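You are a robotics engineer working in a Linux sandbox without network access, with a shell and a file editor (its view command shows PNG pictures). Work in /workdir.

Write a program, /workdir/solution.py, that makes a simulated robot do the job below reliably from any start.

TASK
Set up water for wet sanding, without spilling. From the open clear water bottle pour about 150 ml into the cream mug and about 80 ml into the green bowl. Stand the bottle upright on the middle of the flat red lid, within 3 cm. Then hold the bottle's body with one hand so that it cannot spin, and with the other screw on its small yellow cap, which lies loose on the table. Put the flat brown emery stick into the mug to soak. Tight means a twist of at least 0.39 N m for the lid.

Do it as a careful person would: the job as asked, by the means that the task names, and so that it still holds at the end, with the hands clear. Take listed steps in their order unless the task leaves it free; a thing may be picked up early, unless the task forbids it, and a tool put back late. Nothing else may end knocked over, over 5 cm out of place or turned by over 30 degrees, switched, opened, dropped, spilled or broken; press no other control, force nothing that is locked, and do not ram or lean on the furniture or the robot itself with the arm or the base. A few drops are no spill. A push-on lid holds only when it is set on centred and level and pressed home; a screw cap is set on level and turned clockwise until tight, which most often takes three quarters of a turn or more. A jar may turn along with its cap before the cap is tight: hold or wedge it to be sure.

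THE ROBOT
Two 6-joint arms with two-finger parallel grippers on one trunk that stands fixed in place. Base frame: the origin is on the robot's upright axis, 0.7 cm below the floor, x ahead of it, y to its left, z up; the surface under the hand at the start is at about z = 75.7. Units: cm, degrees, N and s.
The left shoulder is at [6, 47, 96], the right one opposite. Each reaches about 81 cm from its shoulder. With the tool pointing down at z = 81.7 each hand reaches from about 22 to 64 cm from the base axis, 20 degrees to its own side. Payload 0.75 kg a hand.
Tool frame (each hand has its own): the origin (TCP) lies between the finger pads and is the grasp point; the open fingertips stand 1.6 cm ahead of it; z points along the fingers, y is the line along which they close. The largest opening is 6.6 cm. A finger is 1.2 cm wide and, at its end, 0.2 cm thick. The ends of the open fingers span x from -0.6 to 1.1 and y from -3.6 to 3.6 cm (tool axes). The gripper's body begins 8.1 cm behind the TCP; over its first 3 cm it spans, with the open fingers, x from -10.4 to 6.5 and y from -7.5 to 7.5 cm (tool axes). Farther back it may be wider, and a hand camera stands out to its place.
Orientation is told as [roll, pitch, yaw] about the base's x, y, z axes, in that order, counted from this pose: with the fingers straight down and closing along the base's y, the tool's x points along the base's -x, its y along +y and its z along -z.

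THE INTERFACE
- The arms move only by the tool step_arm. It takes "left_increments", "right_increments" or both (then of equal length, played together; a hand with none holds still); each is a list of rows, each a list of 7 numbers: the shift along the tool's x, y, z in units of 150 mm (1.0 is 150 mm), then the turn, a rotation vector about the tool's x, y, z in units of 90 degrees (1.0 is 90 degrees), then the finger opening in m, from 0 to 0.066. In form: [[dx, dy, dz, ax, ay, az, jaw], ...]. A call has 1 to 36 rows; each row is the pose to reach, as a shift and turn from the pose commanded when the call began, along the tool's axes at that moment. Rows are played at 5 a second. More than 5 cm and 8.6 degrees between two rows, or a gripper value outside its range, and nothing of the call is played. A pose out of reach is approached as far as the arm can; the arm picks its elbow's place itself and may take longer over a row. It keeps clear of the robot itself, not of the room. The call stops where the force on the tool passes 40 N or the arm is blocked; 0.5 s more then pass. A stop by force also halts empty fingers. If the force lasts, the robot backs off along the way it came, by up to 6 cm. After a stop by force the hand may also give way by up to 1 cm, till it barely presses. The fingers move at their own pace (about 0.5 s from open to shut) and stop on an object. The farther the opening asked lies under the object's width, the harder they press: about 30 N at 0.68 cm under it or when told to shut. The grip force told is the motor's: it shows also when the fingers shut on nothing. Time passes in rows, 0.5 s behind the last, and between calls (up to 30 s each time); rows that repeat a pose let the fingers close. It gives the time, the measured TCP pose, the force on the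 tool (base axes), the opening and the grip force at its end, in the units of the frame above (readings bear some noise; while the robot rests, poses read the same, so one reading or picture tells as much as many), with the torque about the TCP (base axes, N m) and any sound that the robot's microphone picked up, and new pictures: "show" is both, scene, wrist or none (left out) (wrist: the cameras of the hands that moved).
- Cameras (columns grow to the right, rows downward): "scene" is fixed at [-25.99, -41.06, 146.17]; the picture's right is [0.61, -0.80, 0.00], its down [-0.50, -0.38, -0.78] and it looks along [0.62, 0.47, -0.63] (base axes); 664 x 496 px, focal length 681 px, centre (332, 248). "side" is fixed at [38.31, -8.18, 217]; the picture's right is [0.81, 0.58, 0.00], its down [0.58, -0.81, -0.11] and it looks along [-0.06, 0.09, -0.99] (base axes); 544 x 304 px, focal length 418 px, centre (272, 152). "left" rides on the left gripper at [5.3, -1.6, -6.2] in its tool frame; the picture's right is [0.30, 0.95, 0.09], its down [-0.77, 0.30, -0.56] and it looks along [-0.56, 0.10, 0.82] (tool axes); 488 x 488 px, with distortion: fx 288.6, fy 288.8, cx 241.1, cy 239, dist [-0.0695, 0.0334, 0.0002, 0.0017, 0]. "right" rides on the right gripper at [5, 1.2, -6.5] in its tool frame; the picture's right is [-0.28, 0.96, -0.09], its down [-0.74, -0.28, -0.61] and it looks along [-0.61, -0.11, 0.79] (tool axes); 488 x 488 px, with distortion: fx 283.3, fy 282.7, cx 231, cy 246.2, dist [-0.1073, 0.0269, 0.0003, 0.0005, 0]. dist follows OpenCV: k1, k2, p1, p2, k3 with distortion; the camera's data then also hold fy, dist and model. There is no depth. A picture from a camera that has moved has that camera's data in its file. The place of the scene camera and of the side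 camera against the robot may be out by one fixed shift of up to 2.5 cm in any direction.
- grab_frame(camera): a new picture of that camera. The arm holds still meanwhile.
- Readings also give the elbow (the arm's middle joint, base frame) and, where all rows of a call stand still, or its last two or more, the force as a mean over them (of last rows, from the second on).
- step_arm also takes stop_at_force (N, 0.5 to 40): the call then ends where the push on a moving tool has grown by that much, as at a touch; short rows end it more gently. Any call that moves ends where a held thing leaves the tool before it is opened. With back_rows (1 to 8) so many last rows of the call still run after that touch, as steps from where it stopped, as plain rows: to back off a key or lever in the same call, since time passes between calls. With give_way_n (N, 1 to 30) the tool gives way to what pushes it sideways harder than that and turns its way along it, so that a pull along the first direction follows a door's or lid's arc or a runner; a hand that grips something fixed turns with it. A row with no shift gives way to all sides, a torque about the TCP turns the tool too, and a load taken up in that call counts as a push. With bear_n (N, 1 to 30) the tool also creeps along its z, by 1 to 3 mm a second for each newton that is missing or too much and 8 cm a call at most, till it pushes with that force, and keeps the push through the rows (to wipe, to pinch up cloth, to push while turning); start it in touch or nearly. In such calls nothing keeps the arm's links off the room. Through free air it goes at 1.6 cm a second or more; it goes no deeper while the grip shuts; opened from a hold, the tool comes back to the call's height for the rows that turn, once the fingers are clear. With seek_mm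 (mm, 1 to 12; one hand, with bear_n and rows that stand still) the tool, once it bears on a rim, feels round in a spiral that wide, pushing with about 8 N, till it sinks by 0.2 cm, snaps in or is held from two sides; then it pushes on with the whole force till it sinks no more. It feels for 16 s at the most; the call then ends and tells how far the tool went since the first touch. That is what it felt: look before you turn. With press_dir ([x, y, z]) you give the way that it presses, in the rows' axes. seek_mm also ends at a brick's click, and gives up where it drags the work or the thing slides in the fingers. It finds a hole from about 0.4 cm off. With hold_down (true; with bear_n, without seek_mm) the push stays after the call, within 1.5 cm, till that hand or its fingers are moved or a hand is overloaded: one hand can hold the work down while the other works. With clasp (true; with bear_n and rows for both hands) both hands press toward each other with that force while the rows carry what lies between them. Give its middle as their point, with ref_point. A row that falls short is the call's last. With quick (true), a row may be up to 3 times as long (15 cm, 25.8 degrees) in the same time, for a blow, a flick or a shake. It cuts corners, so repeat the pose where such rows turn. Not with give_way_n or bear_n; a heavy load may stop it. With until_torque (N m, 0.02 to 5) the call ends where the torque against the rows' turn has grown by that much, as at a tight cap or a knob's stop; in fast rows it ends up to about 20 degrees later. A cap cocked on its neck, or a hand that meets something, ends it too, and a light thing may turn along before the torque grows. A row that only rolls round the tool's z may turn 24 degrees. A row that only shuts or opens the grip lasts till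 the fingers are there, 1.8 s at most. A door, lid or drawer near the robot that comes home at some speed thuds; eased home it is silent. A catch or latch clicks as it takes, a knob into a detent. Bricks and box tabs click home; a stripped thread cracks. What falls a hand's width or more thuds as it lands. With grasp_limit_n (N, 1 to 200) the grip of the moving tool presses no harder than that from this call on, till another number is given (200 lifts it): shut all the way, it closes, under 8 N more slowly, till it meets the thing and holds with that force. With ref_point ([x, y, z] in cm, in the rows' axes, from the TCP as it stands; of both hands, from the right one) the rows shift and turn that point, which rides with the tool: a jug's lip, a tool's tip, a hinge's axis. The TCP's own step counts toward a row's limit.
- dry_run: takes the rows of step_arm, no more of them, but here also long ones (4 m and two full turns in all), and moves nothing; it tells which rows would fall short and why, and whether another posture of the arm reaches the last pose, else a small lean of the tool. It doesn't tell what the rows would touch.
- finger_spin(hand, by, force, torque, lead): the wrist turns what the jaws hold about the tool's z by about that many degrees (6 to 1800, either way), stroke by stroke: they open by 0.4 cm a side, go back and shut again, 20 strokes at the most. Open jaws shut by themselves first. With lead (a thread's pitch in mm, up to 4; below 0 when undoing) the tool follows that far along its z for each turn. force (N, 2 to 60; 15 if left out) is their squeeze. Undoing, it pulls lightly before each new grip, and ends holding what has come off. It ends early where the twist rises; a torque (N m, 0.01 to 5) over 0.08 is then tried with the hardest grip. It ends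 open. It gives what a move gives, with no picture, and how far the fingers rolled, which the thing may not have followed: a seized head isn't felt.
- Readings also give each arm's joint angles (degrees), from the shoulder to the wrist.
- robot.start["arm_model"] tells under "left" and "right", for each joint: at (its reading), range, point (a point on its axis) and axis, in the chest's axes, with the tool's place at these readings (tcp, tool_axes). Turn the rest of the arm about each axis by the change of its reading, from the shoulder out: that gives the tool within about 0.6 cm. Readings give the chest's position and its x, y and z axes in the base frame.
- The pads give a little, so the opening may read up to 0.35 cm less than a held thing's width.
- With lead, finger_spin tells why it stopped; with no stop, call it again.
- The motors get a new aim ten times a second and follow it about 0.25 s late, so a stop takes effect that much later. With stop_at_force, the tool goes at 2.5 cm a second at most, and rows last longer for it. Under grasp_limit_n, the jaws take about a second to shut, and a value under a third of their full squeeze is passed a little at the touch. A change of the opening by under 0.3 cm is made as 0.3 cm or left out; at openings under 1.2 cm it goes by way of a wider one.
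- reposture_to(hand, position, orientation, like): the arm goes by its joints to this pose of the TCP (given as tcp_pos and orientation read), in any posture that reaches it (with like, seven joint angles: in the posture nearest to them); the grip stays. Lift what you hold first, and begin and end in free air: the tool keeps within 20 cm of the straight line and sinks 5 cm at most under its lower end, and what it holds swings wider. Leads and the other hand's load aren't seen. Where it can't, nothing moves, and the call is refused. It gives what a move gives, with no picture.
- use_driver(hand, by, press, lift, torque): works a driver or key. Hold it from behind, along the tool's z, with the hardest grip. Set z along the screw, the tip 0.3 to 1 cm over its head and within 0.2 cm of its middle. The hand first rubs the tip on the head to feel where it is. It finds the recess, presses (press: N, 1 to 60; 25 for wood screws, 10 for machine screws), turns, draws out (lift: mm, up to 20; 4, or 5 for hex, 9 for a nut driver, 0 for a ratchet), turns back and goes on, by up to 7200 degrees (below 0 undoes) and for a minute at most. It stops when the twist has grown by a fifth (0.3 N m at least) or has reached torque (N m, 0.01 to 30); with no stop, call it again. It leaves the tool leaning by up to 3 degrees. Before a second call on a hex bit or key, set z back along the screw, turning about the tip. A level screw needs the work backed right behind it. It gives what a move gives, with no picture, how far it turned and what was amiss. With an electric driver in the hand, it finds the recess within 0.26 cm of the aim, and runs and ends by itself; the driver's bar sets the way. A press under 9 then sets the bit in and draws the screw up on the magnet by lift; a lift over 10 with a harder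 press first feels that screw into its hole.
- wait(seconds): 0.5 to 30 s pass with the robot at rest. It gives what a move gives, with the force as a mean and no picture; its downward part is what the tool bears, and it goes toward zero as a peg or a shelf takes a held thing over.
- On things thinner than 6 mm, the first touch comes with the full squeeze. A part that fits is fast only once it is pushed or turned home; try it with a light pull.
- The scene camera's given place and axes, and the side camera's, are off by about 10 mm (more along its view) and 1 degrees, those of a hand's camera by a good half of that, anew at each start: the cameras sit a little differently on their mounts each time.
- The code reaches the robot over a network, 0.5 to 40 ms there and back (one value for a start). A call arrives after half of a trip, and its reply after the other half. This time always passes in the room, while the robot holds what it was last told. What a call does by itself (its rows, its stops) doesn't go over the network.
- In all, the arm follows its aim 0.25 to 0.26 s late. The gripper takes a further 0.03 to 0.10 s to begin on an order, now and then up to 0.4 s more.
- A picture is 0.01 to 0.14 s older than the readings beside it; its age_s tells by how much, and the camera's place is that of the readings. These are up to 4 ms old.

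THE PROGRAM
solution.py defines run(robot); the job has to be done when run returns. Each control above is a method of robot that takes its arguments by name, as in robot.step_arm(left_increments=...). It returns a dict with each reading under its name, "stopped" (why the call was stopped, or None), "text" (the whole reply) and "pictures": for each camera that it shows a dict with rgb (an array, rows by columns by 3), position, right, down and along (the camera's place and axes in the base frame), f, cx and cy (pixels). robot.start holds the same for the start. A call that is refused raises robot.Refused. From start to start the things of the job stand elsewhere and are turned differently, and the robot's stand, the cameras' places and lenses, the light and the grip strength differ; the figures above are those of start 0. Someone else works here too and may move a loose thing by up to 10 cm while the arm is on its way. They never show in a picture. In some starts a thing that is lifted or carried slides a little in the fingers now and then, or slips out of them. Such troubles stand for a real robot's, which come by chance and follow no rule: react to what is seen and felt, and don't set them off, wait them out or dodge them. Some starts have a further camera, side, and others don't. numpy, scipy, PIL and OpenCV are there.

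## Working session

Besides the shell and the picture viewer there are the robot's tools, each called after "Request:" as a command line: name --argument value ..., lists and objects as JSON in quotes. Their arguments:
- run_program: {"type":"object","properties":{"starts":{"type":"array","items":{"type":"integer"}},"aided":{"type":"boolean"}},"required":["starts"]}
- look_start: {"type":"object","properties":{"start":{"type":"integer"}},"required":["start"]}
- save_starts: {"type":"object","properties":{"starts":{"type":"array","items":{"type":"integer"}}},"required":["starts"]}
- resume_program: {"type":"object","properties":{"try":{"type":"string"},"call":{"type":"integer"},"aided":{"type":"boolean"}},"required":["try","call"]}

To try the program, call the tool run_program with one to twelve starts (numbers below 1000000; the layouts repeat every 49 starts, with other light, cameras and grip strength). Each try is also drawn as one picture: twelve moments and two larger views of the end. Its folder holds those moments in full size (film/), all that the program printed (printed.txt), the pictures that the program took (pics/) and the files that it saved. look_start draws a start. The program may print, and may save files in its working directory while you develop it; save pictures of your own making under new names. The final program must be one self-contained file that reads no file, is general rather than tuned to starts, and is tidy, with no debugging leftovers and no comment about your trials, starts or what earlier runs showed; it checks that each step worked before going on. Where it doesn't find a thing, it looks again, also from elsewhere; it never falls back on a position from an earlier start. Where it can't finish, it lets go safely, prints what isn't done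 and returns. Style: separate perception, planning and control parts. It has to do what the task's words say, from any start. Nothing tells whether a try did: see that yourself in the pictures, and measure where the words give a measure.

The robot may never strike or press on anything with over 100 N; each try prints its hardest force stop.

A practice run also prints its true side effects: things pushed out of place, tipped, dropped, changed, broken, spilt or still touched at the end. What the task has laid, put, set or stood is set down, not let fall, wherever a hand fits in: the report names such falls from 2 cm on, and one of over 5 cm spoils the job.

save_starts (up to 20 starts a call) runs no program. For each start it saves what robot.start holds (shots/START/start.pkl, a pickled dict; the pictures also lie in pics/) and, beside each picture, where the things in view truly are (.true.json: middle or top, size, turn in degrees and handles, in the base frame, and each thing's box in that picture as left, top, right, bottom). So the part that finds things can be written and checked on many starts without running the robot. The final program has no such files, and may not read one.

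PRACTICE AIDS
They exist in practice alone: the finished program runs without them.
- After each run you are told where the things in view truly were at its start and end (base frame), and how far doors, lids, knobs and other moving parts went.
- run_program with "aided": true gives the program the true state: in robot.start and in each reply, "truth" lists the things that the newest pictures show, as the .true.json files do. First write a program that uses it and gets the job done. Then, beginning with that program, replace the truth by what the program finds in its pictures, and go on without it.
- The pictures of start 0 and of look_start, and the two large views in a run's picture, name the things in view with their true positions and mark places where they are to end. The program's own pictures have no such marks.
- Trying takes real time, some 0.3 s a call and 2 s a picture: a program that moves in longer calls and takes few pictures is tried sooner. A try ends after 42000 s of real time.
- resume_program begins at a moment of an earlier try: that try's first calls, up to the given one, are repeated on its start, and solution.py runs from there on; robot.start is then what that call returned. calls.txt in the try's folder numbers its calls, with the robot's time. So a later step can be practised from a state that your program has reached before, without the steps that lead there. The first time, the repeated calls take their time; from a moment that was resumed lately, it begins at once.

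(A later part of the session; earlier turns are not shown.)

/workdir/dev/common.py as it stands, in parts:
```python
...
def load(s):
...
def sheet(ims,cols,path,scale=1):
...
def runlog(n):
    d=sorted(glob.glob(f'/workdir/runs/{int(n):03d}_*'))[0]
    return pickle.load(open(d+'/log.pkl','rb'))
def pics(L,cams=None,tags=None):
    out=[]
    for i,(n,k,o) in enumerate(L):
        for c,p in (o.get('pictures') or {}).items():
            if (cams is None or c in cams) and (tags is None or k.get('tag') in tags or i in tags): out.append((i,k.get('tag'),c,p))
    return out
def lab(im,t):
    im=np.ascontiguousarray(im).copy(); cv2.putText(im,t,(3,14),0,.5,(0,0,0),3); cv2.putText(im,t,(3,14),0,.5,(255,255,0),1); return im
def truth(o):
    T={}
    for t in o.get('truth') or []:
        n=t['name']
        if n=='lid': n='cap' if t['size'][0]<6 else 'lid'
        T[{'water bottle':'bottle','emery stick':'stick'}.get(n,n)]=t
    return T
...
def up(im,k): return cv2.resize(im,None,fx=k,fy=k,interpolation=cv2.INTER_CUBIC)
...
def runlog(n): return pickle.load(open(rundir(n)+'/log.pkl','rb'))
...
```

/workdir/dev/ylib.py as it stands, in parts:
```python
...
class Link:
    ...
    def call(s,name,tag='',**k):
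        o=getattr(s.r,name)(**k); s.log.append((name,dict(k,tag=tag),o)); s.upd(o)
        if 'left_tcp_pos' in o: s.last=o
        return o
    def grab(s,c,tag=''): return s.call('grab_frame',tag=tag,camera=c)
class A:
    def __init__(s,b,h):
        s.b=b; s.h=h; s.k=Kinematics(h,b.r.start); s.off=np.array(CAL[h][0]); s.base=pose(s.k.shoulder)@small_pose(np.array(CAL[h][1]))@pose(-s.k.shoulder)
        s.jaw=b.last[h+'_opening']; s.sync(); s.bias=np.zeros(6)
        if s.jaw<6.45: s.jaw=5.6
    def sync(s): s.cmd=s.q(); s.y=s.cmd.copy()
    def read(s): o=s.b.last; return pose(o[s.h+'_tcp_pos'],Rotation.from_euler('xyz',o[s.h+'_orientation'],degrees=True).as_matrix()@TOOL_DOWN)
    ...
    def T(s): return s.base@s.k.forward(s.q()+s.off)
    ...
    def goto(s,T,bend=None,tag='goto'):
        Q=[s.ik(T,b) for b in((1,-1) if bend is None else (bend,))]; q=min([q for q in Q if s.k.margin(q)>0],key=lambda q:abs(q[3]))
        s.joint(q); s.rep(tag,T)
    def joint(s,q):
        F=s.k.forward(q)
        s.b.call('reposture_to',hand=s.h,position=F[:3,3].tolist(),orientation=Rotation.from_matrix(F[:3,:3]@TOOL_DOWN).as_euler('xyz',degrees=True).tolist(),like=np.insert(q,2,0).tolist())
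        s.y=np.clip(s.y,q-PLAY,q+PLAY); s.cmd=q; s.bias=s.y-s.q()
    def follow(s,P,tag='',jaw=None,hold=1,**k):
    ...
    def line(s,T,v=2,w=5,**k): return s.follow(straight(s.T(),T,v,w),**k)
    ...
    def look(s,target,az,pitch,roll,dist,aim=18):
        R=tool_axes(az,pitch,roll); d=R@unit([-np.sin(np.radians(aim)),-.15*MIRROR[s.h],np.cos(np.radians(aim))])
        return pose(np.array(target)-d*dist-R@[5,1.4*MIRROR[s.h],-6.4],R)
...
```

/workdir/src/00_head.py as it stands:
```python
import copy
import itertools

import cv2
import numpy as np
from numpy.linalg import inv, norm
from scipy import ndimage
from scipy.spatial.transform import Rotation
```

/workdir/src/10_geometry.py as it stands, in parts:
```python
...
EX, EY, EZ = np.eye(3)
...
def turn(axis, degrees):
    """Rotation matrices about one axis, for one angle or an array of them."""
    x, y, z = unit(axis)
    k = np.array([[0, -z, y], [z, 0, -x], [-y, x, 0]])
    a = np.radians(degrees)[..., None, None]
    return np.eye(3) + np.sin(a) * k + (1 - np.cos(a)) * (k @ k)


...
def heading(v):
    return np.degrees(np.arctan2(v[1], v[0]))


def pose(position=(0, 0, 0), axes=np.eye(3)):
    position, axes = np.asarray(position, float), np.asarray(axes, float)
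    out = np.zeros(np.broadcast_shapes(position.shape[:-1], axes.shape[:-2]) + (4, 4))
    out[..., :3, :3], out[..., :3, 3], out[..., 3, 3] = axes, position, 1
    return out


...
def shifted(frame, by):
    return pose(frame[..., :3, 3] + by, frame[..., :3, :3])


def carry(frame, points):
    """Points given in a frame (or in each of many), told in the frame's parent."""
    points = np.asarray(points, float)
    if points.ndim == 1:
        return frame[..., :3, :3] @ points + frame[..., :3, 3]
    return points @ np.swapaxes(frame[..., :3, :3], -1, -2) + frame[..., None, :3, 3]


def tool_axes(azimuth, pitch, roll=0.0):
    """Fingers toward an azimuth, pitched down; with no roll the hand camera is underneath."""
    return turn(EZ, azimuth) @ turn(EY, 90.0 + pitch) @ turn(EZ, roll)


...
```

```bash
cd /workdir/dev; cat common.py sh.py; cat ../runs/009_start0/printed.txt | cut -c1-260 | tail -60
```

```text
import pickle, json, glob, numpy as np, cv2
def load(s):
    st=pickle.load(open(f'/workdir/shots/{s}/start.pkl','rb'))
    tr={}
    other={}
    for f in glob.glob(f'/workdir/shots/{s}/pics/*.true.json'):
        for t in json.load(open(f))['things']:
            n=t['name']
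            if n=='lid': n='cap' if t['size'][0]<6 else 'lid'
            n={'water bottle':'bottle','emery stick':'stick'}.get(n,n)
            if n in('cap','lid','bottle','stick','mug','bowl'): tr[n]=t
            else: other[(n,tuple(t['centre']))]=t
    return st,tr,list(other.values())
def sheet(ims,cols,path,scale=1):
    h=max(i.shape[0] for i in ims); w=max(i.shape[1] for i in ims)
    rows=(len(ims)+cols-1)//cols
    S=np.zeros((rows*h,cols*w,3),np.uint8)
    for k,i in enumerate(ims):
        if i.ndim==2: i=np.dstack([i]*3)
        S[k//cols*h:k//cols*h+i.shape[0],k%cols*w:k%cols*w+i.shape[1]]=i
    if scale!=1: S=cv2.resize(S,None,fx=scale,fy=scale,interpolation=cv2.INTER_AREA if scale<1 else cv2.INTER_CUBIC)
    cv2.imwrite(path,S[:,:,::-1])
def runlog(n):
    d=sorted(glob.glob(f'/workdir/runs/{int(n):03d}_*'))[0]
    return pickle.load(open(d+'/log.pkl','rb'))
def pics(L,cams=None,tags=None):
    out=[]
    for i,(n,k,o) in enumerate(L):
        for c,p in (o.get('pictures') or {}).items():
            if (cams is None or c in cams) and (tags is None or k.get('tag') in tags or i in tags): out.append((i,k.get('tag'),c,p))
    return out
def lab(im,t):
    im=np.ascontiguousarray(im).copy(); cv2.putText(im,t,(3,14),0,.5,(0,0,0),3); cv2.putText(im,t,(3,14),0,.5,(255,255,0),1); return im
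def truth(o):
    T={}
    for t in o.get('truth') or []:
        n=t['name']
        if n=='lid': n='cap' if t['size'][0]<6 else 'lid'
        T[{'water bottle':'bottle','emery stick':'stick'}.get(n,n)]=t
    return T
from scipy.spatial.transform import Rotation as Rot
from scipy.optimize import least_squares
np.set_printoptions(suppress=True,precision=2,linewidth=200)
class Cam:
    def __init__(s,p):
        s.p=np.array(p['position'],float); s.R=Rot.from_matrix(np.array([p['right'],p['down'],p['along']]).T).as_matrix()
        s.f=np.array([p['f'],p.get('fy',p['f'])]); s.c=np.array([p['cx'],p['cy']]); s.d=np.array(p.get('dist',np.zeros(5)),float); s.rgb=p['rgb']
    def moved(s,x):
        import copy; c=copy.copy(s); c.p=s.p+x[:3]; c.R=Rot.from_rotvec(x[3:6],degrees=True).as_matrix()@s.R; return c
    def proj(s,P):
        Q=(np.asarray(P,float)-s.p)@s.R; x=Q[...,0]/Q[...,2]; y=Q[...,1]/Q[...,2]; r=x*x+y*y; k1,k2,p1,p2,k3=s.d
        g=1+k1*r+k2*r*r+k3*r**3
        return np.stack([x*g+2*p1*x*y+p2*(r+2*x*x),y*g+p1*(r+2*y*y)+2*p2*x*y],-1)*s.f+s.c
    def ray(s,uv):
        K=np.array([[s.f[0],0,s.c[0]],[0,s.f[1],s.c[1]],[0,0,1]])
        n=cv2.undistortPoints(np.asarray(uv,float).reshape(-1,1,2),K,s.d).reshape(-1,2)
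        d=np.c_[n,np.ones(len(n))]@s.R.T; return d/np.linalg.norm(d,axis=1)[:,None]
def corners(t):
    c=np.array(t['centre']); c[2]=np.mean(t['foot_top_z']); S=np.array([[a,b,d] for a in(-1,1) for b in(-1,1) for d in (-1,1)])*np.array(t['size'])/2
    return c+S@Rot.from_euler('z',t['yaw'],degrees=True).as_matrix().T
def circle(c,r,n=60,R=np.eye(3)):
    a=np.linspace(0,2*np.pi,n,endpoint=False); return np.asarray(c)+np.c_[r*np.cos(a),r*np.sin(a),0*a]@R.T
def truecam(s,c):
    st=pickle.load(open(f'/workdir/shots/{s}/start.pkl','rb')); C=Cam(st['pictures'][c]); H,W=C.rgb.shape[:2]
    T=[t for t in json.load(open(f'/workdir/shots/{s}/pics/000_{c}.true.json'))['things'] if 'box' in t and t.get('tilt')==0]
    def res(x):
        r=[]
        for t in T:
            u=C.moved(x).proj(corners(t)); b=np.r_[u.min(0),u.max(0)]; B=np.array(t['box'])
            ok=(B>0)&(B<np.array([W,H,W,H])-1); r+=list((b-B)[ok])
        return np.r_[r,x*0.1]
    f=least_squares(res,np.zeros(6),loss='soft_l1')
    return C,f.x,np.sqrt(np.mean(f.fun**2)),len(f.fun)-6
def mugc(t):
    a=np.radians(t['yaw']); return np.array(t['centre'][:2])-1.9*np.array([np.cos(a),np.sin(a)])
def rrect(a,b,r,n=12):
    P=[]
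    for k,(sx,sy) in enumerate([(1,1),(-1,1),(-1,-1),(1,-1)]):
        t=np.linspace(0,np.pi/2,n)+k*np.pi/2; P.append(np.c_[sx*(a-r)+r*np.cos(t),sy*(b-r)+r*np.sin(t),0*t])
    return np.vstack(P)
def curves(t):
    n=t['name']; c=np.array(t['centre']); z0,z1=t['foot_top_z']; R=Rot.from_euler('z',t['yaw'],degrees=True).as_matrix()
    at=lambda z:np.array([c[0],c[1],z])
    if n=='water bottle': return [circle(at(z0),2.8),circle(at(z0+6.5),3.2),circle(at(z0+12.3),3.2),circle(at(z0+19.6),1.6),circle(at(z1),1.3)]
    if n=='mug':
        m=mugc(t); return [circle([*m,z0],3.8),circle([*m,z1],3.9),np.array([at(z0+5.5)+R@[5.8,.5,0],at(z0+5.5)+R@[5.8,-.5,0]])]
    if n=='bowl': return [circle(at(z1),6.2),circle(at(z0),3.5)]
    if n=='lid' and t['size'][0]<6: return [circle(at(z0),1.6),circle(at(z1),1.6)]
    if n=='lid': return [at(z)+rrect(8.5,4.9,2.5)@R.T for z in (z0,z1)]
    if n=='emery stick': return [at(z)+rrect(8,.9,.01)@R.T for z in (z0,z1)]
    return [corners0(t)]
corners0=corners
def corners(t):
    P=np.vstack(curves(t)); lo,hi=P.min(0),P.max(0)
    return np.array([[a,b,d] for a in(lo[0],hi[0]) for b in(lo[1],hi[1]) for d in (lo[2],hi[2])])
def draw(im,C,cs,col=(0,255,255),k=1,closed=True):
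    for P in cs:
        if ((P-C.p)@C.R[:,2]).min()<1: continue
        u=(C.proj(P)+0.5)*k-0.5
        if np.abs(u).max()<5000: cv2.polylines(im,[np.round(u*16).astype(np.int32)],closed,col,1,cv2.LINE_AA,4)
    return im
def up(im,k): return cv2.resize(im,None,fx=k,fy=k,interpolation=cv2.INTER_CUBIC)
def rundir(n):
    n=str(n); a,_,b=n.partition('_')
    return sorted(glob.glob(f'/workdir/runs/{int(a):03d}_start{b or "*"}*' if not b else f'/workdir/runs/{int(a):03d}_start{b}'))[0]
def runlog(n): return pickle.load(open(rundir(n)+'/log.pkl','rb'))
from xlib import rpy2R
def toolcam(o,h,p=None):
    C=Cam(p or o['pictures'][h]); R=rpy2R(o[h+'_orientation']); t=np.array(o[h+'_tcp_pos'])
    C.p=R.T@(C.p-t); C.R=R.T@C.R; return C
def state(L,i):
    while 'left_tcp_pos' not in L[i][2]: i-=1
    return L[i][2]
import sys
from common import *
L=runlog(sys.argv[1]); cams=sys.argv[2].split(',') if sys.argv[2]!='all' else None
tags=[int(t) if t.isdigit() else t for t in sys.argv[3].split(',')] if len(sys.argv)>3 and sys.argv[3]!='all' else None
cols=int(sys.argv[4]) if len(sys.argv)>4 else 4
sc=float(sys.argv[5]) if len(sys.argv)>5 else 1
sheet([lab(p['rgb'],f'{i} {t} {c}') for i,t,c,p in pics(L,cams,tags)],cols,'/workdir/tmp/a.png',sc)
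[1] t=2.3  l err=[-0.02  0.11  0.09] [-0.2  0.1 -0.1] q=[ 49.  -6.  78.   0. 108.  49.] b=[ 0.2  0.2 -0.1 -0.1 -0.   0.2] F=[4.3, -6.1, 0.6] jaw=6.6 0.0 
[2] t=3.7  r err=[ 0.1   0.11 -0.32] [-0.2  0.  -0. ] q=[ 60.  17.  55.  -0. 109.  60.] b=[ 0.  -0.3 -0.2  0.1  0.2  0. ] F=[-9.8, -17.8, -13.6] jaw=6.6 0.2 
[4] t=8.9 goto r err=[-0.08  0.09 -1.65] [-1.7  1.2  0.2] q=[ 55.  10. 135.   1. -40.   1.] b=[-0.  -1.  -0.1  0.1 -0.1 -0. ] F=[6.8, 9.7, -6.8] jaw=6.6 0.0 
[5] t=10.1 pre r err=[-0.12 -0.17 -0.38] [-0.7  0.3  0.1] q=[ 55.  16. 132.   1. -44.   1.] b=[ 0.  -1.1 -0.4  0.2 -0.3  0. ] F=[-7.0, -6.9, 7.0] jaw=6.6 0.0 
[6] t=12.4 in r err=[ 0.18 -0.15  0.06] [ 0.2  0.1 -0.6] q=[ 55.  24. 116.   2. -37.   1.] b=[ 0.1 -1.  -0.5 -0.2 -0.2  0.2] F=[-6.5, -10.6, 4.1] jaw=6.6 0.2 
[7] t=13.3 settle r err=[-0.05  0.11 -0.2 ] [0.  0.1 0.1] q=[ 55.  25. 116.   1. -37.   1.] b=[ 0.  -1.4 -0.3 -0.2 -0.2  0.1] F=[-6.7, -7.2, 5.4] jaw=6.6 0.1 
[8] t=14.2 settle r err=[-0.1   0.14  0.1 ] [ 0.  -0.   0.3] q=[ 55.  24. 116.   1. -36.   1.] b=[-0.1 -1.3 -0.2 -0.  -0.3 -0. ] F=[7.4, 11.6, -11.3] jaw=6.6 0.1 
[9] t=15.2 settle r err=[-0.09  0.02 -0.1 ] [-0.2  0.   0.1] q=[ 55.  24. 116.   1. -36.   1.] b=[-0.2 -1.4 -0.3 -0.1 -0.3  0.1] F=[2.1, 3.0, 3.7] jaw=6.6 0.2 
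[10] t=17.1 down r err=[ 0.07 -0.07  0.05] [-0.2  0.  -0.1] q=[ 55.  29. 116.   1. -41.   1.] b=[-0.1 -1.2 -0.3 -0.  -0.5  0.2] F=[-8.0, -8.2, 6.9] jaw=6.6 0.0 
{'name': 'water bottle', 'centre': [39.0, -1.1, 86.4], 'size': [6.4, 6.4, 21.3], 'yaw': -104.0, 'tilt': 0, 'foot_top_z': [75.7, 97.0]}
[11] t=18.8 down r err=[ 0.08 -0.07  0.03] [ 0.   0.2 -0.4] q=[ 55.  32. 116.   1. -44.   1.] b=[-0.1 -1.1 -0.3 -0.3 -0.6  0.2] F=[-4.3, -7.1, 6.9] jaw=6.6 0.0 
{'name': 'water bottle', 'centre': [39.0, -1.1, 86.4], 'size': [6.4, 6.4, 21.3], 'yaw': -104.0, 'tilt': 0, 'foot_top_z': [75.7, 97.0]}
[12] t=20.6 down r err=[-0.11 -0.02 -0.12] [0.2 0.  0.2] q=[ 55.  36. 115.   0. -47.   1.] b=[-0.1 -1.3 -0.5 -0.1 -0.3  0. ] F=[-5.3, -7.1, 8.2] jaw=6.6 0.1 
{'name': 'water bottle', 'centre': [39.0, -1.1, 86.4], 'size': [6.4, 6.4, 21.3], 'yaw': -104.0, 'tilt': 0, 'foot_top_z': [75.7, 97.0]}
[13] t=22.1 grip r err=[0.07 0.02 0.06] [ 0.2  0.1 -0. ] q=[ 55.  36. 115.   0. -47.   2.] b=[-0.1 -1.3 -0.5 -0.1 -0.3  0. ] F=[-7.1, -9.4, 6.2] jaw=5.68 15.0 
{'name': 'water bottle', 'centre': [39.0, -1.1, 86.4], 'size': [6.4, 6.4, 21.3], 'yaw': -103.0, 'tilt': 0, 'foot_top_z': [75.7, 97.0]}
[14] t=24.6 lift r err=[-0.03 -0.15 -1.28] [-1.3  0.9  0.2] q=[ 55.  24. 116.   0. -35.   1.] b=[ 0.1 -2.4 -0.6  0.3 -0.5 -0.2] F=[0.5, -0.3, -17.7] jaw=5.68 14.2 
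{'name': 'water bottle', 'centre': [39.0, -1.2, 93.2], 'size': [6.4, 6.4, 21.3], 'yaw': -103.0, 'tilt': 1, 'foot_top_z': [82.5, 103.9]}
[15] t=25.7  r err=[ 0.03  0.   -0.03] [-0.  -0.  -0.1] q=[ 55.  20. 115.   1. -30.   1.] b=[ 0.1 -2.5 -0.5  0.2 -0.5 -0.1] F=[2.2, 1.8, -16.4] jaw=5.68 14.2 
[16] t=28.3  r err=[-0.05 -0.06  0.33] [ 0.   0.2 -0.1] q=[ 68.  48.  71.  66. -30. -54.] b=[ 0.  -2.  -0.7 -0.3 -0.6  0.3] F=[-6.8, -19.8, 2.2] jaw=5.68 14.1 
[17] t=33.0 tilt r err=[ 0.06 -0.16 -0.15] [ 0.3  0.2 -0.8] q=[  72.   62.   49.  105.  -52. -143.] b=[ 0.  -2.3 -0.3 -0.5 -0.2  0.1] F=[-7.6, -24.2, 1.7] jaw=5.7 15.2 
{'name': 'water bottle', 'centre': [41.2, 13.3, 86.2], 'size': [6.4, 6.4, 21.3], 'yaw': -135.0, 'tilt': 59, 'foot_top_z': [76.9, 95.5]}
[18] t=35.4 goto l err=[ 0.05  0.1  -0.41] [0.8 0.4 0.9] q=[ 87. -29. 149. -60.  67. -29.] b=[ 0.2 -0.1 -0.1 -0.5 -0.1 -0.2] F=[1.3, -12.4, 0.5] jaw=6.6 0.1 
[20] t=37.4 t63 r err=[-0.02 -0.13  0.  ] [ 0.4  0.2 -0.3] q=[  72.   63.   47.  106.  -53. -147.] b=[ 0.  -2.  -0.8 -0.5 -0.2 -0.4] F=[-6.5, -23.2, 1.5] jaw=5.7 15.1 
62.59552375433562 {'name': 'water bottle', 'centre': [41.0, 13.5, 86.1], 'size': [6.4, 6.4, 21.3], 'yaw': -136.0, 'tilt': 62, 'foot_top_z': [77.2, 95.0]}
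[22] t=39.3 t66 r err=[ 0.04 -0.01  0.06] [ 0.1  0.2 -0.1] q=[  72.   64.   45.  106.  -55. -151.] b=[ 0.1 -2.  -0.6 -0.7 -0.1 -0.2] F=[-8.0, -29.6, 1.4] jaw=5.7 15.4 
65.84178587339291 {'name': 'water bottle', 'centre': [41.1, 13.5, 86.0], 'size': [6.4, 6.4, 21.3], 'yaw': -138.0, 'tilt': 66, 'foot_top_z': [77.5, 94.5]}
[24] t=41.2 t68 r err=[-0.02 -0.07 -0.24] [0.1 0.2 0.1] q=[  73.   64.   45.  106.  -55. -152.] b=[ 0.1 -1.9 -1.2 -0.6 -0.4 -0.5] F=[-7.1, -25.9, 2.6] jaw=5.7 15.1 
67.81911651000964 {'name': 'water bottle', 'centre': [41.1, 13.4, 85.6], 'size': [6.4, 6.4, 21.3], 'yaw': -139.0, 'tilt': 68, 'foot_top_z': [77.4, 93.9]}
[26] t=43.2 t70 r err=[0.   0.1  0.24] [ 0.1 -0.2 -0. ] q=[  73.   65.   43.  106.  -57. -155.] b=[ 0.1 -1.9 -0.8 -0.6 -0.3 -0.4] F=[-7.1, -30.2, 1.4] jaw=5.7 15.0 
69.92218253679857 {'name': 'water bottle', 'centre': [41.2, 13.4, 85.9], 'size': [6.4, 6.4, 21.3], 'yaw': -141.0, 'tilt': 70, 'foot_top_z': [78.0, 93.9]}
[28] t=45.1 t72 r err=[-0.02  0.01 -0.11] [ 0.1  0.1 -0.2] q=[  73.   66.   42.  107.  -58. -158.] b=[ 0.1 -2.2 -0.4 -0.8 -0.2 -0.4] F=[-4.1, -21.1, 2.0] jaw=5.7 15.4 
71.90522955831898 {'name': 'water bottle', 'centre': [41.2, 13.2, 86.0], 'size': [6.4, 6.4, 21.3], 'yaw': -143.0, 'tilt': 72, 'foot_top_z': [78.3, 93.6]}
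[30] t=47.1 t73 r err=[-0.01 -0.02 -0.3 ] [-0.5  0.1  0.3] q=[  73.   66.   42.  107.  -58. -159.] b=[ 0.1 -2.3 -0.5 -0.8 -0.3 -0.1] F=[-2.2, -9.5, -9.1] jaw=5.7 14.7 
73.43648300999587 {'name': 'water bottle', 'centre': [41.2, 13.2, 86.0], 'size': [6.4, 6.4, 21.3], 'yaw': -143.0, 'tilt': 73, 'foot_top_z': [78.6, 93.4]}
[32] t=49.0 t74 r err=[-0.02 -0.13 -0.18] [-0.3  0.2 -0.2] q=[  73.   66.   42.  107.  -59. -160.] b=[ 0.1 -2.4 -0.6 -1.  -0.1 -0. ] F=[0.0, -5.1, -9.1] jaw=5.7 14.6 
74.23951960266538 {'name': 'water bottle', 'centre': [41.2, 13.1, 86.2], 'size': [6.4, 6.4, 21.3], 'yaw': -144.0, 'tilt': 74, 'foot_top_z': [78.9, 93.5]}
[34] t=51.0 t75 r err=[0.11 0.13 0.47] [ 0.5 -0.2 -0.1] q=[  73.   66.   40.  107.  -60. -162.] b=[ 0.1 -2.4  0.2 -1.1 -0.   0.2] F=[-8.6, -31.3, 1.9] jaw=5.7 15.2 
74.63628482627156 {'name': 'water bottle', 'centre': [41.4, 13.3, 87.0], 'size': [6.4, 6.4, 21.3], 'yaw': -145.0, 'tilt': 74, 'foot_top_z': [79.8, 94.2]}
[36] t=52.9 t76 r err=[-0.14 -0.   -0.22] [-0.6  0.1  0.3] q=[  73.   66.   41.  107.  -60. -163.] b=[ 0.  -2.4 -0.1 -1.1 -0.1  0.4] F=[2.8, 2.9, 0.6] jaw=5.7 14.8 
76.48749482512457 {'name': 'water bottle', 'centre': [41.2, 13.1, 86.6], 'size': [6.4, 6.4, 21.3], 'yaw': -146.0, 'tilt': 76, 'foot_top_z': [79.7, 93.5]}
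[38] t=54.9 t77 r err=[-0.06 -0.1  -0.14] [ 0.2  0.2 -0.2] q=[  73.   66.   40.  107.  -61. -163.] b=[ 0.  -2.2 -0.6 -1.1 -0.1  0. ] F=[-8.1, -29.3, 1.8] jaw=5.7 15.4 
76.72291824050787 {'name': 'water bottle', 'centre': [41.2, 13.0, 86.9], 'size': [6.4, 6.4, 21.3], 'yaw': -147.0, 'tilt': 76, 'foot_top_z': [80.0, 93.8]}
[40] t=56.8 t78 r err=[ 0.02 -0.02  0.17] [ 0.5 -0.1  0. ] q=[  73.   66.   40.  107.  -61. -165.] b=[ 0.  -1.8 -1.3 -0.9 -0.3 -0.4] F=[-7.6, -29.6, 1.9] jaw=5.7 14.8 
77.57268998278397 {'name': 'water bottle', 'centre': [41.3, 13.0, 87.3], 'size': [6.4, 6.4, 21.3], 'yaw': -147.0, 'tilt': 77, 'foot_top_z': [80.5, 94.0]}
[42] t=58.8 t79 r err=[0.06 0.08 0.13] [ 0.2 -0.1 -0.1] q=[  73.   67.   38.  107.  -62. -167.] b=[ 0.  -2.1 -0.4 -1.  -0.1 -0.3] F=[-8.6, -32.5, 2.7] jaw=5.7 15.3 
78.84286954517756 {'name': 'water bottle', 'centre': [41.4, 13.1, 87.5], 'size': [6.4, 6.4, 21.3], 'yaw': -148.0, 'tilt': 78, 'foot_top_z': [81.0, 94.1]}
[44] t=60.7 t80 r err=[-0.02 -0.12 -0.22] [-0.4 -0.  -0.2] q=[  73.   67.   38.  107.  -63. -168.] b=[ 0.  -2.2 -0.6 -1.   0.  -0.3] F=[4.5, 9.3, -9.0] jaw=5.7 15.0 
80.36885070836948 {'name': 'water bottle', 'centre': [41.2, 12.9, 87.3], 'size': [6.4, 6.4, 21.3], 'yaw': -149.0, 'tilt': 80, 'foot_top_z': [81.0, 93.6]}
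{'name': 'mug', 'centre': [36.8, 25.7, 80.5], 'size': [11.6, 7.8, 9.5], 'yaw': 101.0, 'tilt': 0, 'foot_top_z': [75.7, 85.2], 'handles': [[35.8, 31.0, 81.3]]}
: 5.7
right_finger_force: 15.0
right_joint angles: [73.4, 66.8, 0.0, 38.0, 107.3, -62.6, -168.0]
right_elbow: [14.51, -18.3, 102.4]
right joints allow a turn about the tool's z of: [340.0, 0.0]
chest position: [-0.01, 0.02, 96.0]
chest axes: [[1.0, 0.0, -0.0001], [0.0, 1.0, 0.0], [0.0001, 0.0, 1.0]]
[54] t=69.7 back r err=[ 0.54 -2.29 -7.69] [-69.2 -25.1   0.5] q=[  73.   67.   42.  107.  -58. -159.] b=[ 0.   0.   0.  -0.4  0.  -0.1] F=[-5.4, -22.0, -1.1] jaw=5.7 14.2 stopped in row 5 (right hand): the force on the tool passed its limit at 40 N (the readi
                                                                                                                                                                                                                                                                    
```

```bash
cd /workdir/dev; python3 -c "
from common import *
L=runlog(9)
ims=[]
for i,t,c,p in pics(L,['left'],None):
    if i>=31: ims.append(lab(up(p['rgb'][40:230,80:380],2),f'{i} {t}'))
sheet(ims,3,'/workdir/tmp/a.png')
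ims=[lab(p['rgb'],f'{i} {t}') for i,t,c,p in pics(L,['right','scene','side'],['t70','t76','t78','t80',52,53,54])]
sheet(ims,3,'/workdir/tmp/b.png')
print(L[54][2]['stopped'])
"; ls ../runs/009_start0; cat ../runs/009_start0/*.txt | grep -iv '^\[' | grep -v "^{" | cut -c1-200 | head -80
```

```text
stopped in row 5 (right hand): the force on the tool passed its limit at 40 N (the readings are from after the stop); the commanded pose is now the measured one
calls.txt
film
film.png
log.pkl
pics
printed.txt
solution.py
1 2.3 s step_arm
2 3.7 s step_arm
3 5.3 s reposture_to
4 8.9 s reposture_to
5 10.1 s step_arm
6 12.4 s step_arm
7 13.3 s step_arm
8 14.2 s step_arm
9 15.2 s step_arm
10 17.1 s step_arm
11 18.8 s step_arm
12 20.6 s step_arm
13 22.1 s step_arm
14 24.6 s step_arm
15 25.7 s step_arm
16 28.3 s step_arm
17 33.0 s step_arm
18 35.4 s reposture_to
19 35.4 s grab_frame
20 37.4 s step_arm
21 37.4 s grab_frame
22 39.3 s step_arm
23 39.3 s grab_frame
24 41.2 s step_arm
25 41.3 s grab_frame
26 43.2 s step_arm
27 43.2 s grab_frame
28 45.1 s step_arm
29 45.2 s grab_frame
30 47.1 s step_arm
31 47.1 s grab_frame
32 49.0 s step_arm
33 49.0 s grab_frame
34 51.0 s step_arm
35 51.0 s grab_frame
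36 52.9 s step_arm
37 53.0 s grab_frame
38 54.9 s step_arm
39 54.9 s grab_frame
40 56.8 s step_arm
41 56.9 s grab_frame
42 58.8 s step_arm
43 58.8 s grab_frame
44 60.7 s step_arm
45 60.8 s grab_frame
46 63.3 s wait
47 63.3 s grab_frame
48 65.8 s wait
49 65.8 s grab_frame
50 68.3 s wait
51 68.3 s grab_frame
52 68.3 s grab_frame
53 68.4 s grab_frame
54 69.7 s step_arm
55 69.7 s grab_frame
62.59552375433562 {'name': 'water bottle', 'centre': [41.0, 13.5, 86.1], 'size': [6.4, 6.4, 21.3], 'yaw': -136.0, 'tilt': 62, 'foot_top_z': [77.2, 95.0]}
65.84178587339291 {'name': 'water bottle', 'centre': [41.1, 13.5, 86.0], 'size': [6.4, 6.4, 21.3], 'yaw': -138.0, 'tilt': 66, 'foot_top_z': [77.5, 94.5]}
67.81911651000964 {'name': 'water bottle', 'centre': [41.1, 13.4, 85.6], 'size': [6.4, 6.4, 21.3], 'yaw': -139.0, 'tilt': 68, 'foot_top_z': [77.4, 93.9]}
69.92218253679857 {'name': 'water bottle', 'centre': [41.2, 13.4, 85.9], 'size': [6.4, 6.4, 21.3], 'yaw': -141.0, 'tilt': 70, 'foot_top_z': [78.0, 93.9]}
71.90522955831898 {'name': 'water bottle', 'centre': [41.2, 13.2, 86.0], 'size': [6.4, 6.4, 21.3], 'yaw': -143.0, 'tilt': 72, 'foot_top_z': [78.3, 93.6]}
73.43648300999587 {'name': 'water bottle', 'centre': [41.2, 13.2, 86.0], 'size': [6.4, 6.4, 21.3], 'yaw': -143.0, 'tilt': 73, 'foot_top_z': [78.6, 93.4]}
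74.23951960266538 {'name': 'water bottle', 'centre': [41.2, 13.1, 86.2], 'size': [6.4, 6.4, 21.3], 'yaw': -144.0, 'tilt': 74, 'foot_top_z': [78.9, 93.5]}
74.63628482627156 {'name': 'water bottle', 'centre': [41.4, 13.3, 87.0], 'size': [6.4, 6.4, 21.3], 'yaw': -145.0, 'tilt': 74, 'foot_top_z': [79.8, 94.2]}
76.48749482512457 {'name': 'water bottle', 'centre': [41.2, 13.1, 86.6], 'size': [6.4, 6.4, 21.3], 'yaw': -146.0, 'tilt': 76, 'foot_top_z': [79.7, 93.5]}
76.72291824050787 {'name': 'water bottle', 'centre': [41.2, 13.0, 86.9], 'size': [6.4, 6.4, 21.3], 'yaw': -147.0, 'tilt': 76, 'foot_top_z': [80.0, 93.8]}
77.57268998278397 {'name': 'water bottle', 'centre': [41.3, 13.0, 87.3], 'size': [6.4, 6.4, 21.3], 'yaw': -147.0, 'tilt': 77, 'foot_top_z': [80.5, 94.0]}
78.84286954517756 {'name': 'water bottle', 'centre': [41.4, 13.1, 87.5], 'size': [6.4, 6.4, 21.3], 'yaw': -148.0, 'tilt': 78, 'foot_top_z': [81.0, 94.1]}
80.36885070836948 {'name': 'water bottle', 'centre': [41.2, 12.9, 87.3], 'size': [6.4, 6.4, 21.3], 'yaw': -149.0, 'tilt': 80, 'foot_top_z': [81.0, 93.6]}
: 5.7
right_finger_force: 15.0
right_joint angles: [73.4, 66.8, 0.0, 38.0, 107.3, -62.6, -168.0]
right_elbow: [14.51, -18.3, 102.4]
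right joints allow a turn about the tool's z of: [340.0, 0.0]
chest position: [-0.01, 0.02, 96.0]
chest axes: [[1.0, 0.0, -0.0001], [0.0, 1.0, 0.0], [0.0001, 0.0, 1.0]]
                                                                                                                                                                                                        
```

View /workdir/tmp/a.png

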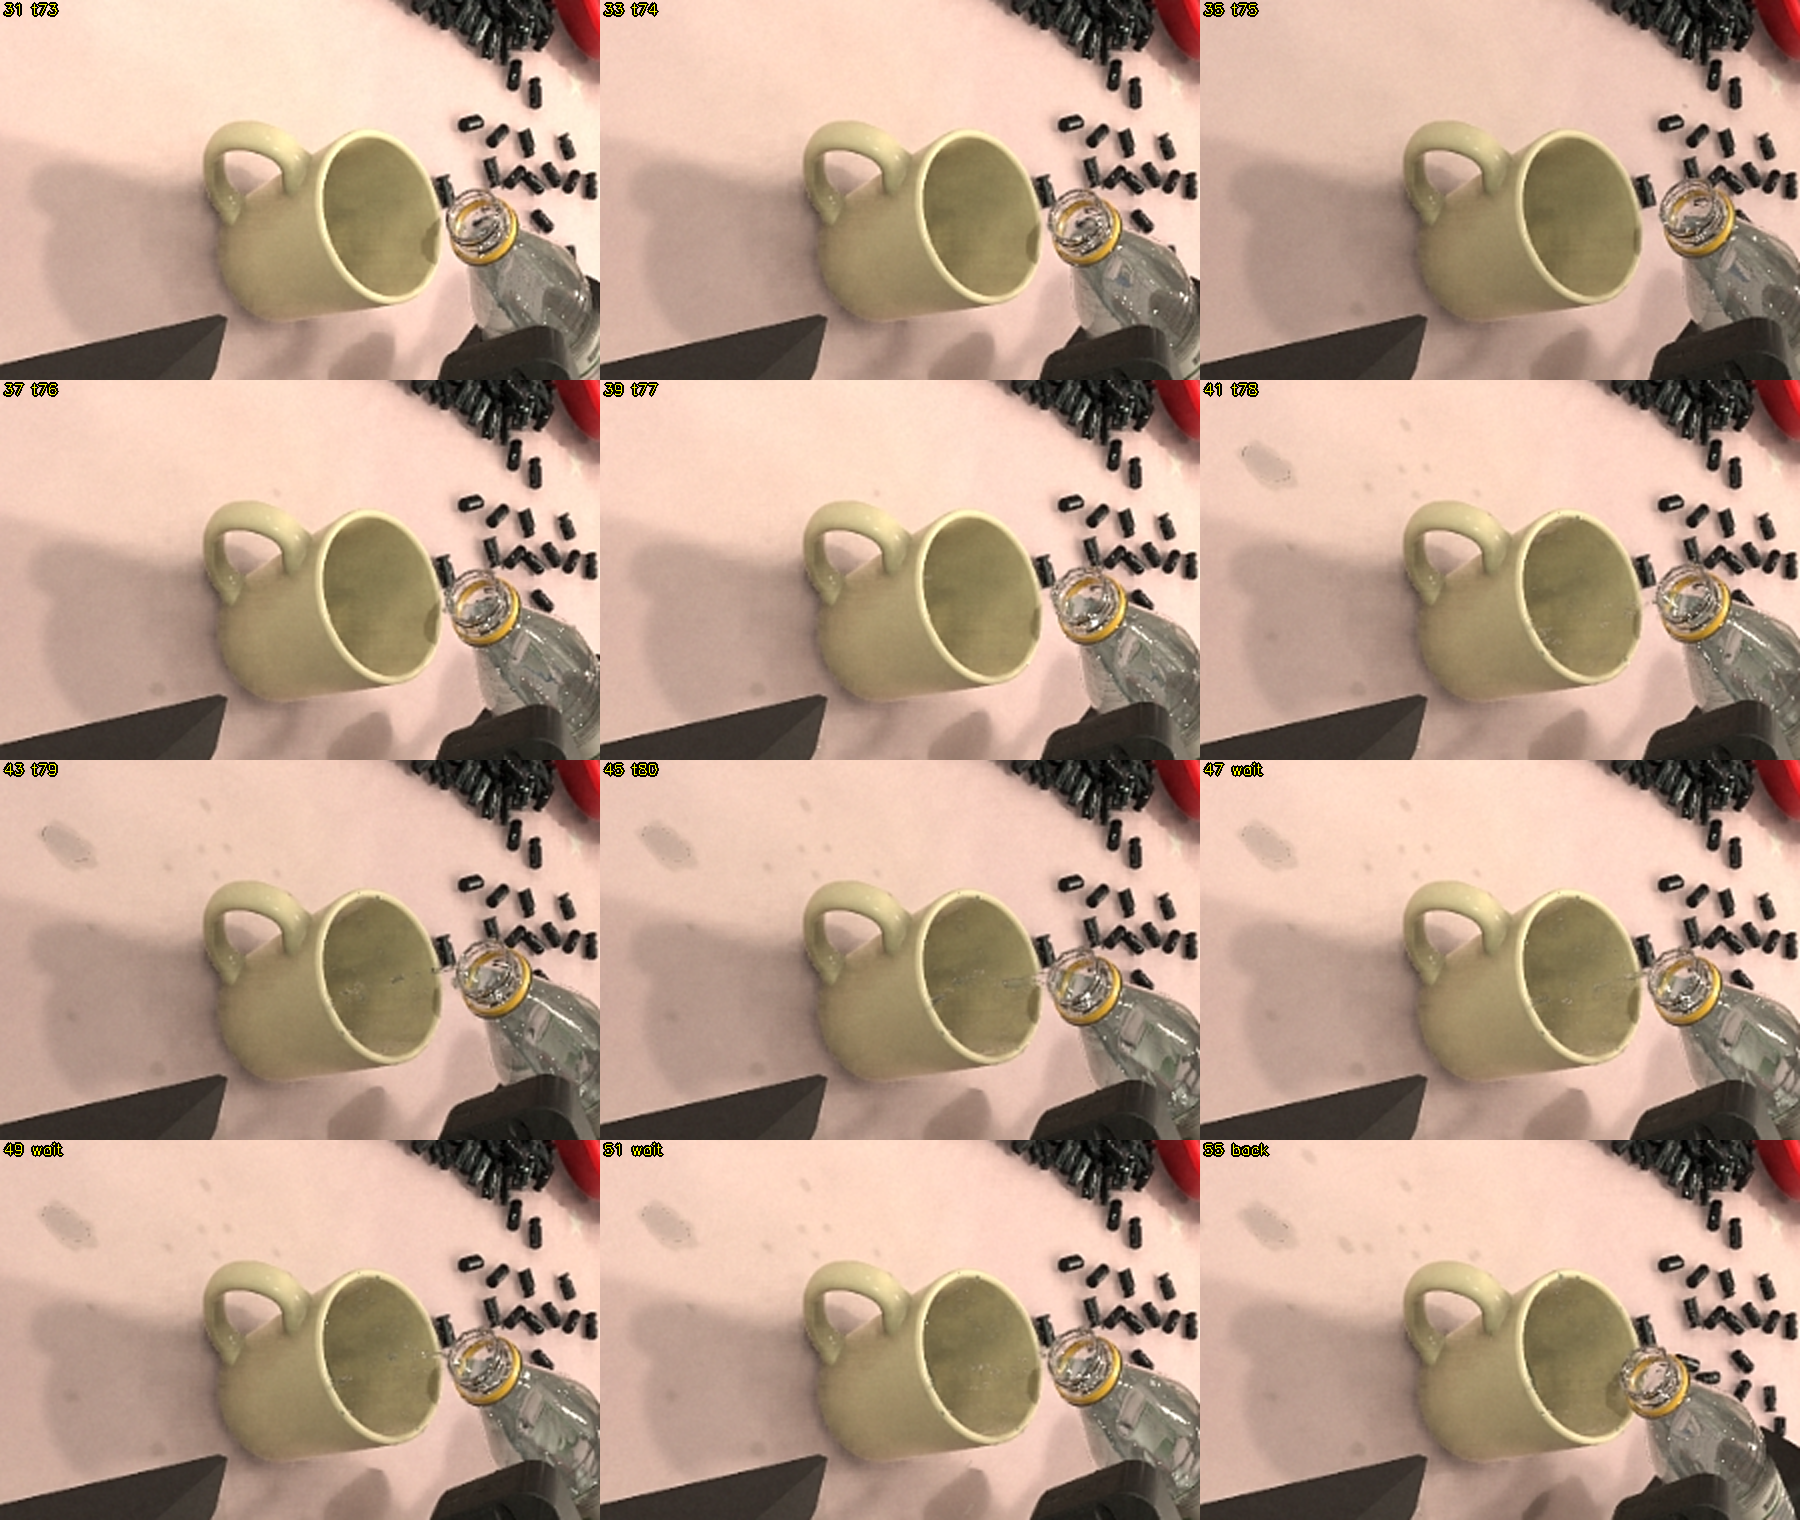

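View /workdir/tmp/b.png

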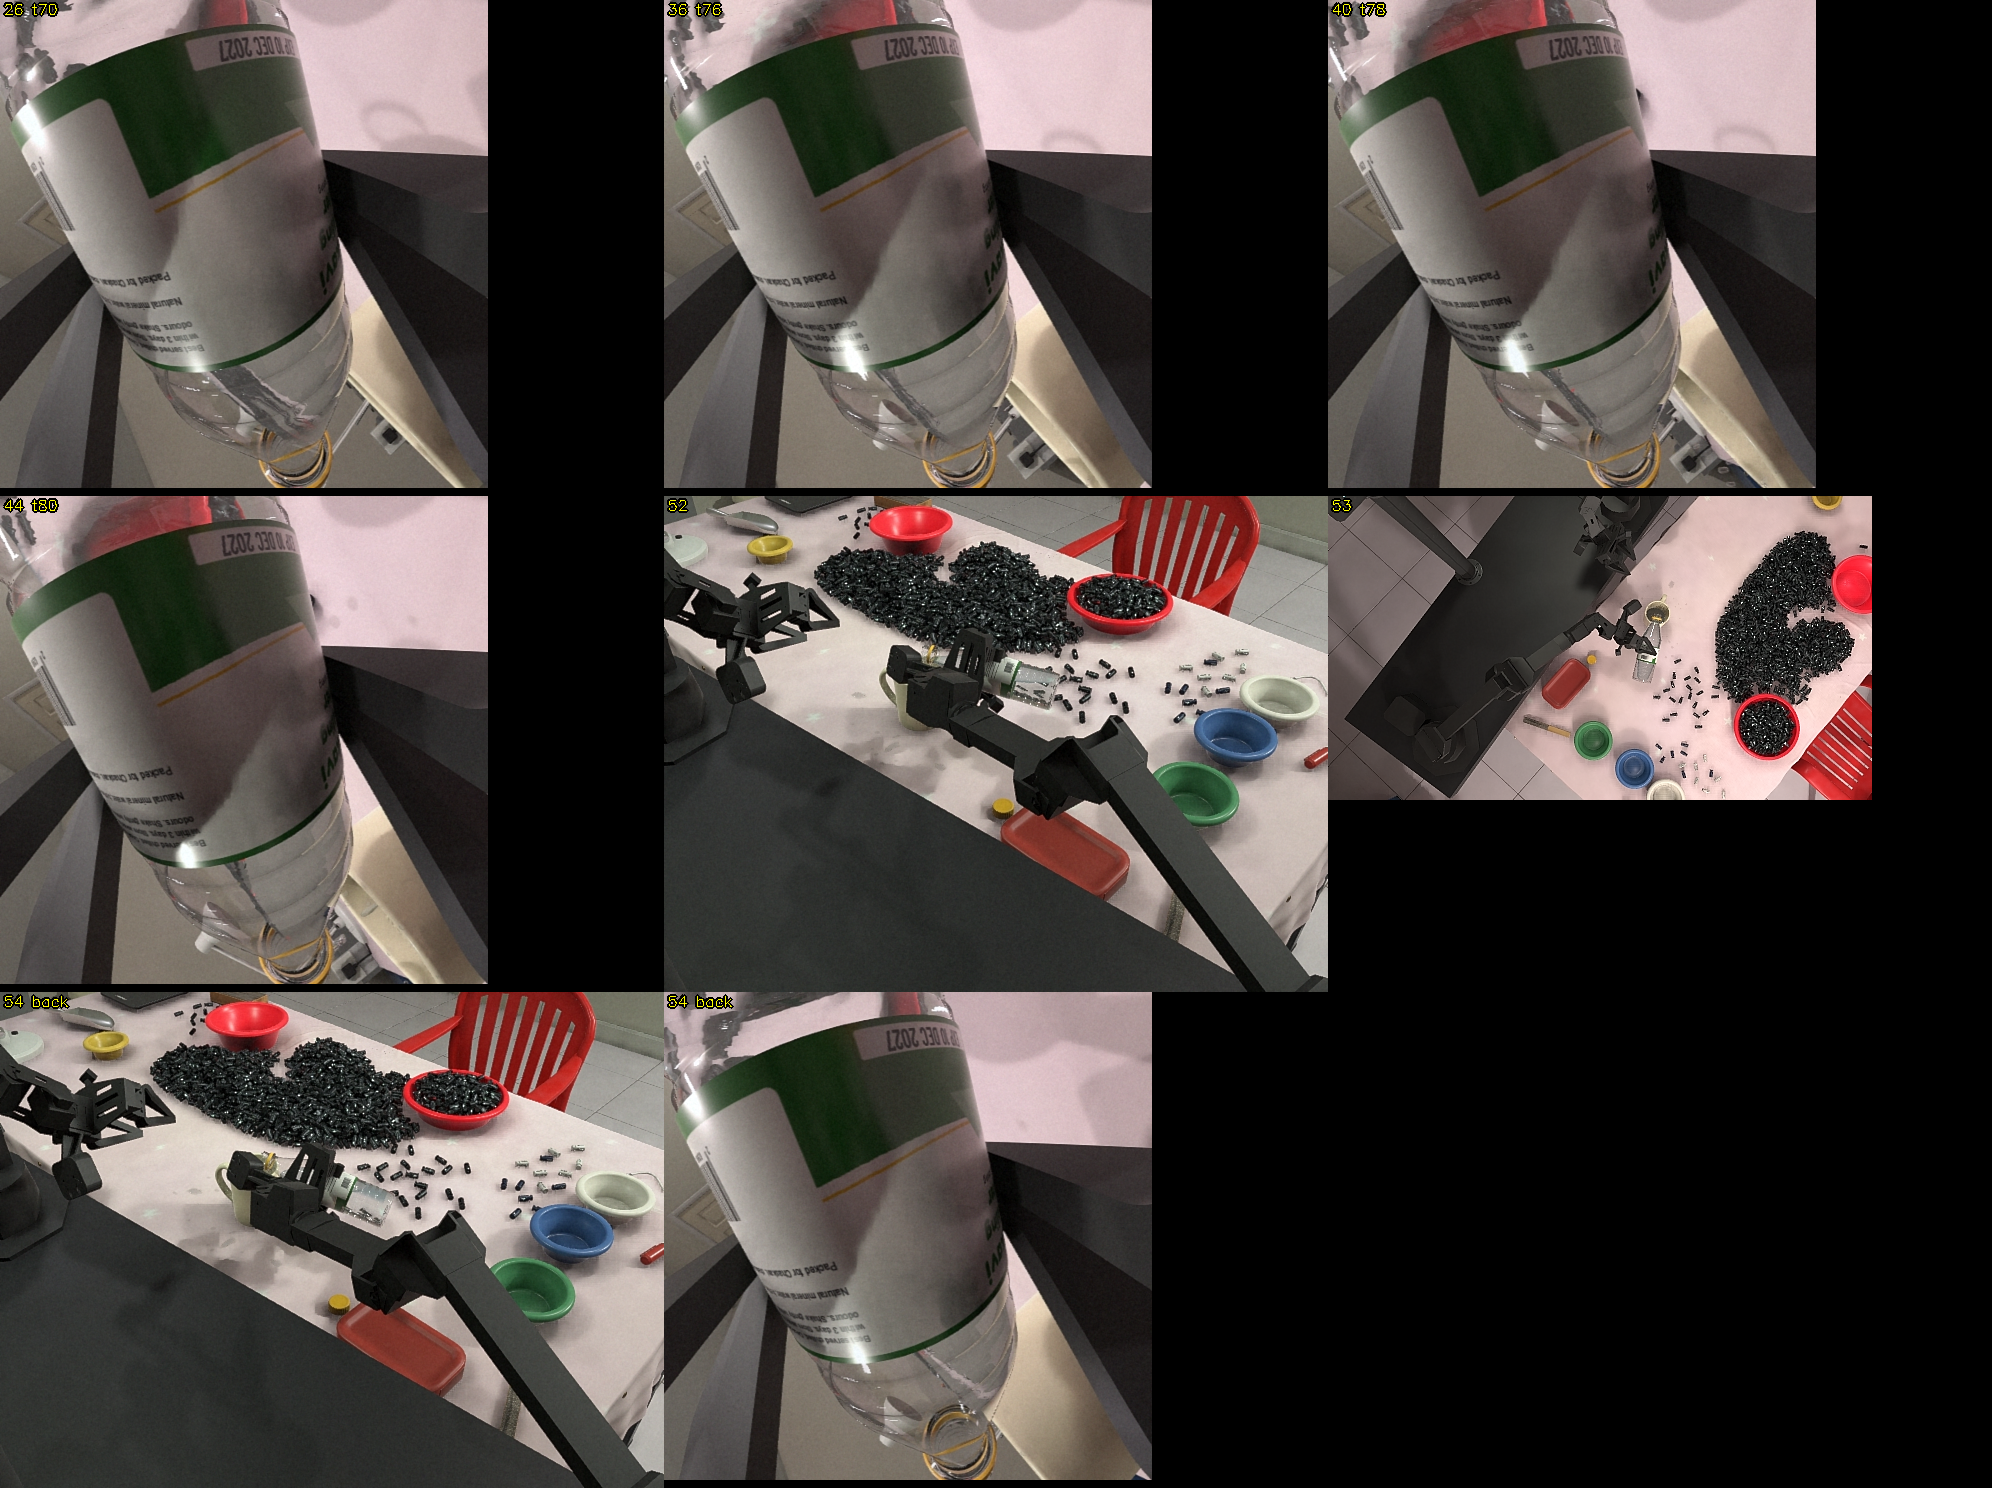

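```bash
cd /workdir/dev; python3 - <<'E'
import re
s=open('ylib.py').read()
s=s.replace("import pickle\n","import pickle,time\n")
s=s.replace("o=getattr(s.r,name)(**k); s.log.append((name,dict(k,tag=tag),o))","t=time.time(); o=getattr(s.r,name)(**k); s.log.append((name,dict(k,tag=tag,real=time.time()-t),o))")
s=s.replace("s.jaw=5.6\n","s.jaw=5.35\n")
open('ylib.py','w').write(s)
from common import *
st,tr,_=load(0); print(tr)
E
cat > e6.py <<'E'
def main(b,o,l):
    z0=75.7; B=np.array([39,-1.1,z0]); M=np.array([37.16,23.83,85.2])
    az=heading(B-l.k.shoulder); R=tool_axes(az,15); G=pose(B+[0,0,10],R)
    H=inv(G)@pose(B,turn(EZ,az))
    def P(th):
        Rb=turn(EZ,psi)@turn(EY,th); up=np.interp(th,[0,45,70,80],[20,12,5,3]); back=np.interp(th,[0,45,72],[14,9,1])
        lip=M+[0,0,up]-back*(turn(EZ,psi)@EX)
        return pose(lip-Rb@[1.1,0,21.3],Rb@turn(EZ,phi))@inv(H)
    psi=111; phi=-70
    l.follow(np.array([P(t) for t in np.arange(79,44,-1.5)]),tag='back')
    b.grab('left','t45')
    b.call('wait',seconds=3)
    l.line(shifted(G,[0,-5,12]),v=1.5,w=3,show='wrist',tag='upright')
    b.call('wait',seconds=5)
    b.call('wait',seconds=5)
    for az_,p,r,d in ((-35,50,180,18),(-35,35,180,16),(-35,70,180,18),(10,45,180,16),(-80,45,180,16)):
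        try:
            o.goto(o.look(M+[0,0,-2],az_,p,r,d)); b.grab('left',f'm{az_},{p}')
        except Exception as e: print(e)
    o.joint(np.array([60,-20,120,0,40,0.]))
    c=carry(l.T()@H,[0,0,10])
    o.goto(o.look(c,-58,15,0,24)); b.grab('left','b0')
    T0=l.T()
    for th in (25,45,60):
        Rr=turn(turn(EZ,-58)@EX,th)
        l.line(pose(T0[:3,3],Rr@T0[:3,:3]),w=3,hold=8); b.grab('left',f'b{th}'); print(b.truth['bottle'])
    for i,(n,k,r) in enumerate(b.log): print(i,n,k.get('tag'),r['clock'],round(k.get('real',0),1))
E
cat ../src/00_head.py ../src/10_geometry.py ylib.py e6.py > ../solution.py
```

```text
{'bottle': {'name': 'water bottle', 'centre': [39.0, -1.1, 86.4], 'size': [6.4, 6.4, 21.3], 'yaw': -104.0, 'tilt': 0, 'foot_top_z': [75.7, 97.0], 'box': [98, 137, 194, 218]}, 'mug': {'name': 'mug', 'centre': [36.8, 25.7, 80.5], 'size': [11.6, 7.8, 9.5], 'yaw': 101.0, 'tilt': 0, 'foot_top_z': [75.7, 85.2], 'handles': [[35.8, 31.0, 81.3]], 'box': [318, 174, 415, 263]}, 'bowl': {'name': 'bowl', 'centre': [43.7, -20.9, 78.0], 'size': [12.4, 12.4, 4.5], 'yaw': 14.0, 'tilt': 0, 'foot_top_z': [75.7, 80.2], 'box': [-8, 112, 68, 201]}, 'lid': {'name': 'lid', 'centre': [25.9, -11.2, 77.6], 'size': [17.0, 9.8, 1.7], 'yaw': 84.0, 'tilt': 0, 'foot_top_z': [76.7, 78.4], 'box': [5, -12, 177, 99]}, 'stick': {'name': 'emery stick', 'centre': [28.9, -26.6, 76.2], 'size': [16.0, 1.8, 1.0], 'yaw': -163.0, 'tilt': 0, 'foot_top_z': [75.7, 76.7], 'box': [-8, 48, 13, 94]}, 'cap': {'name': 'lid', 'centre': [28.0, 0.2, 76.4], 'size': [3.2, 3.2, 1.3], 'yaw': 97.0, 'tilt': 0, 'foot_top_z': [75.7, 77.0], 'box': [179, 61, 208, 93]}}
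```

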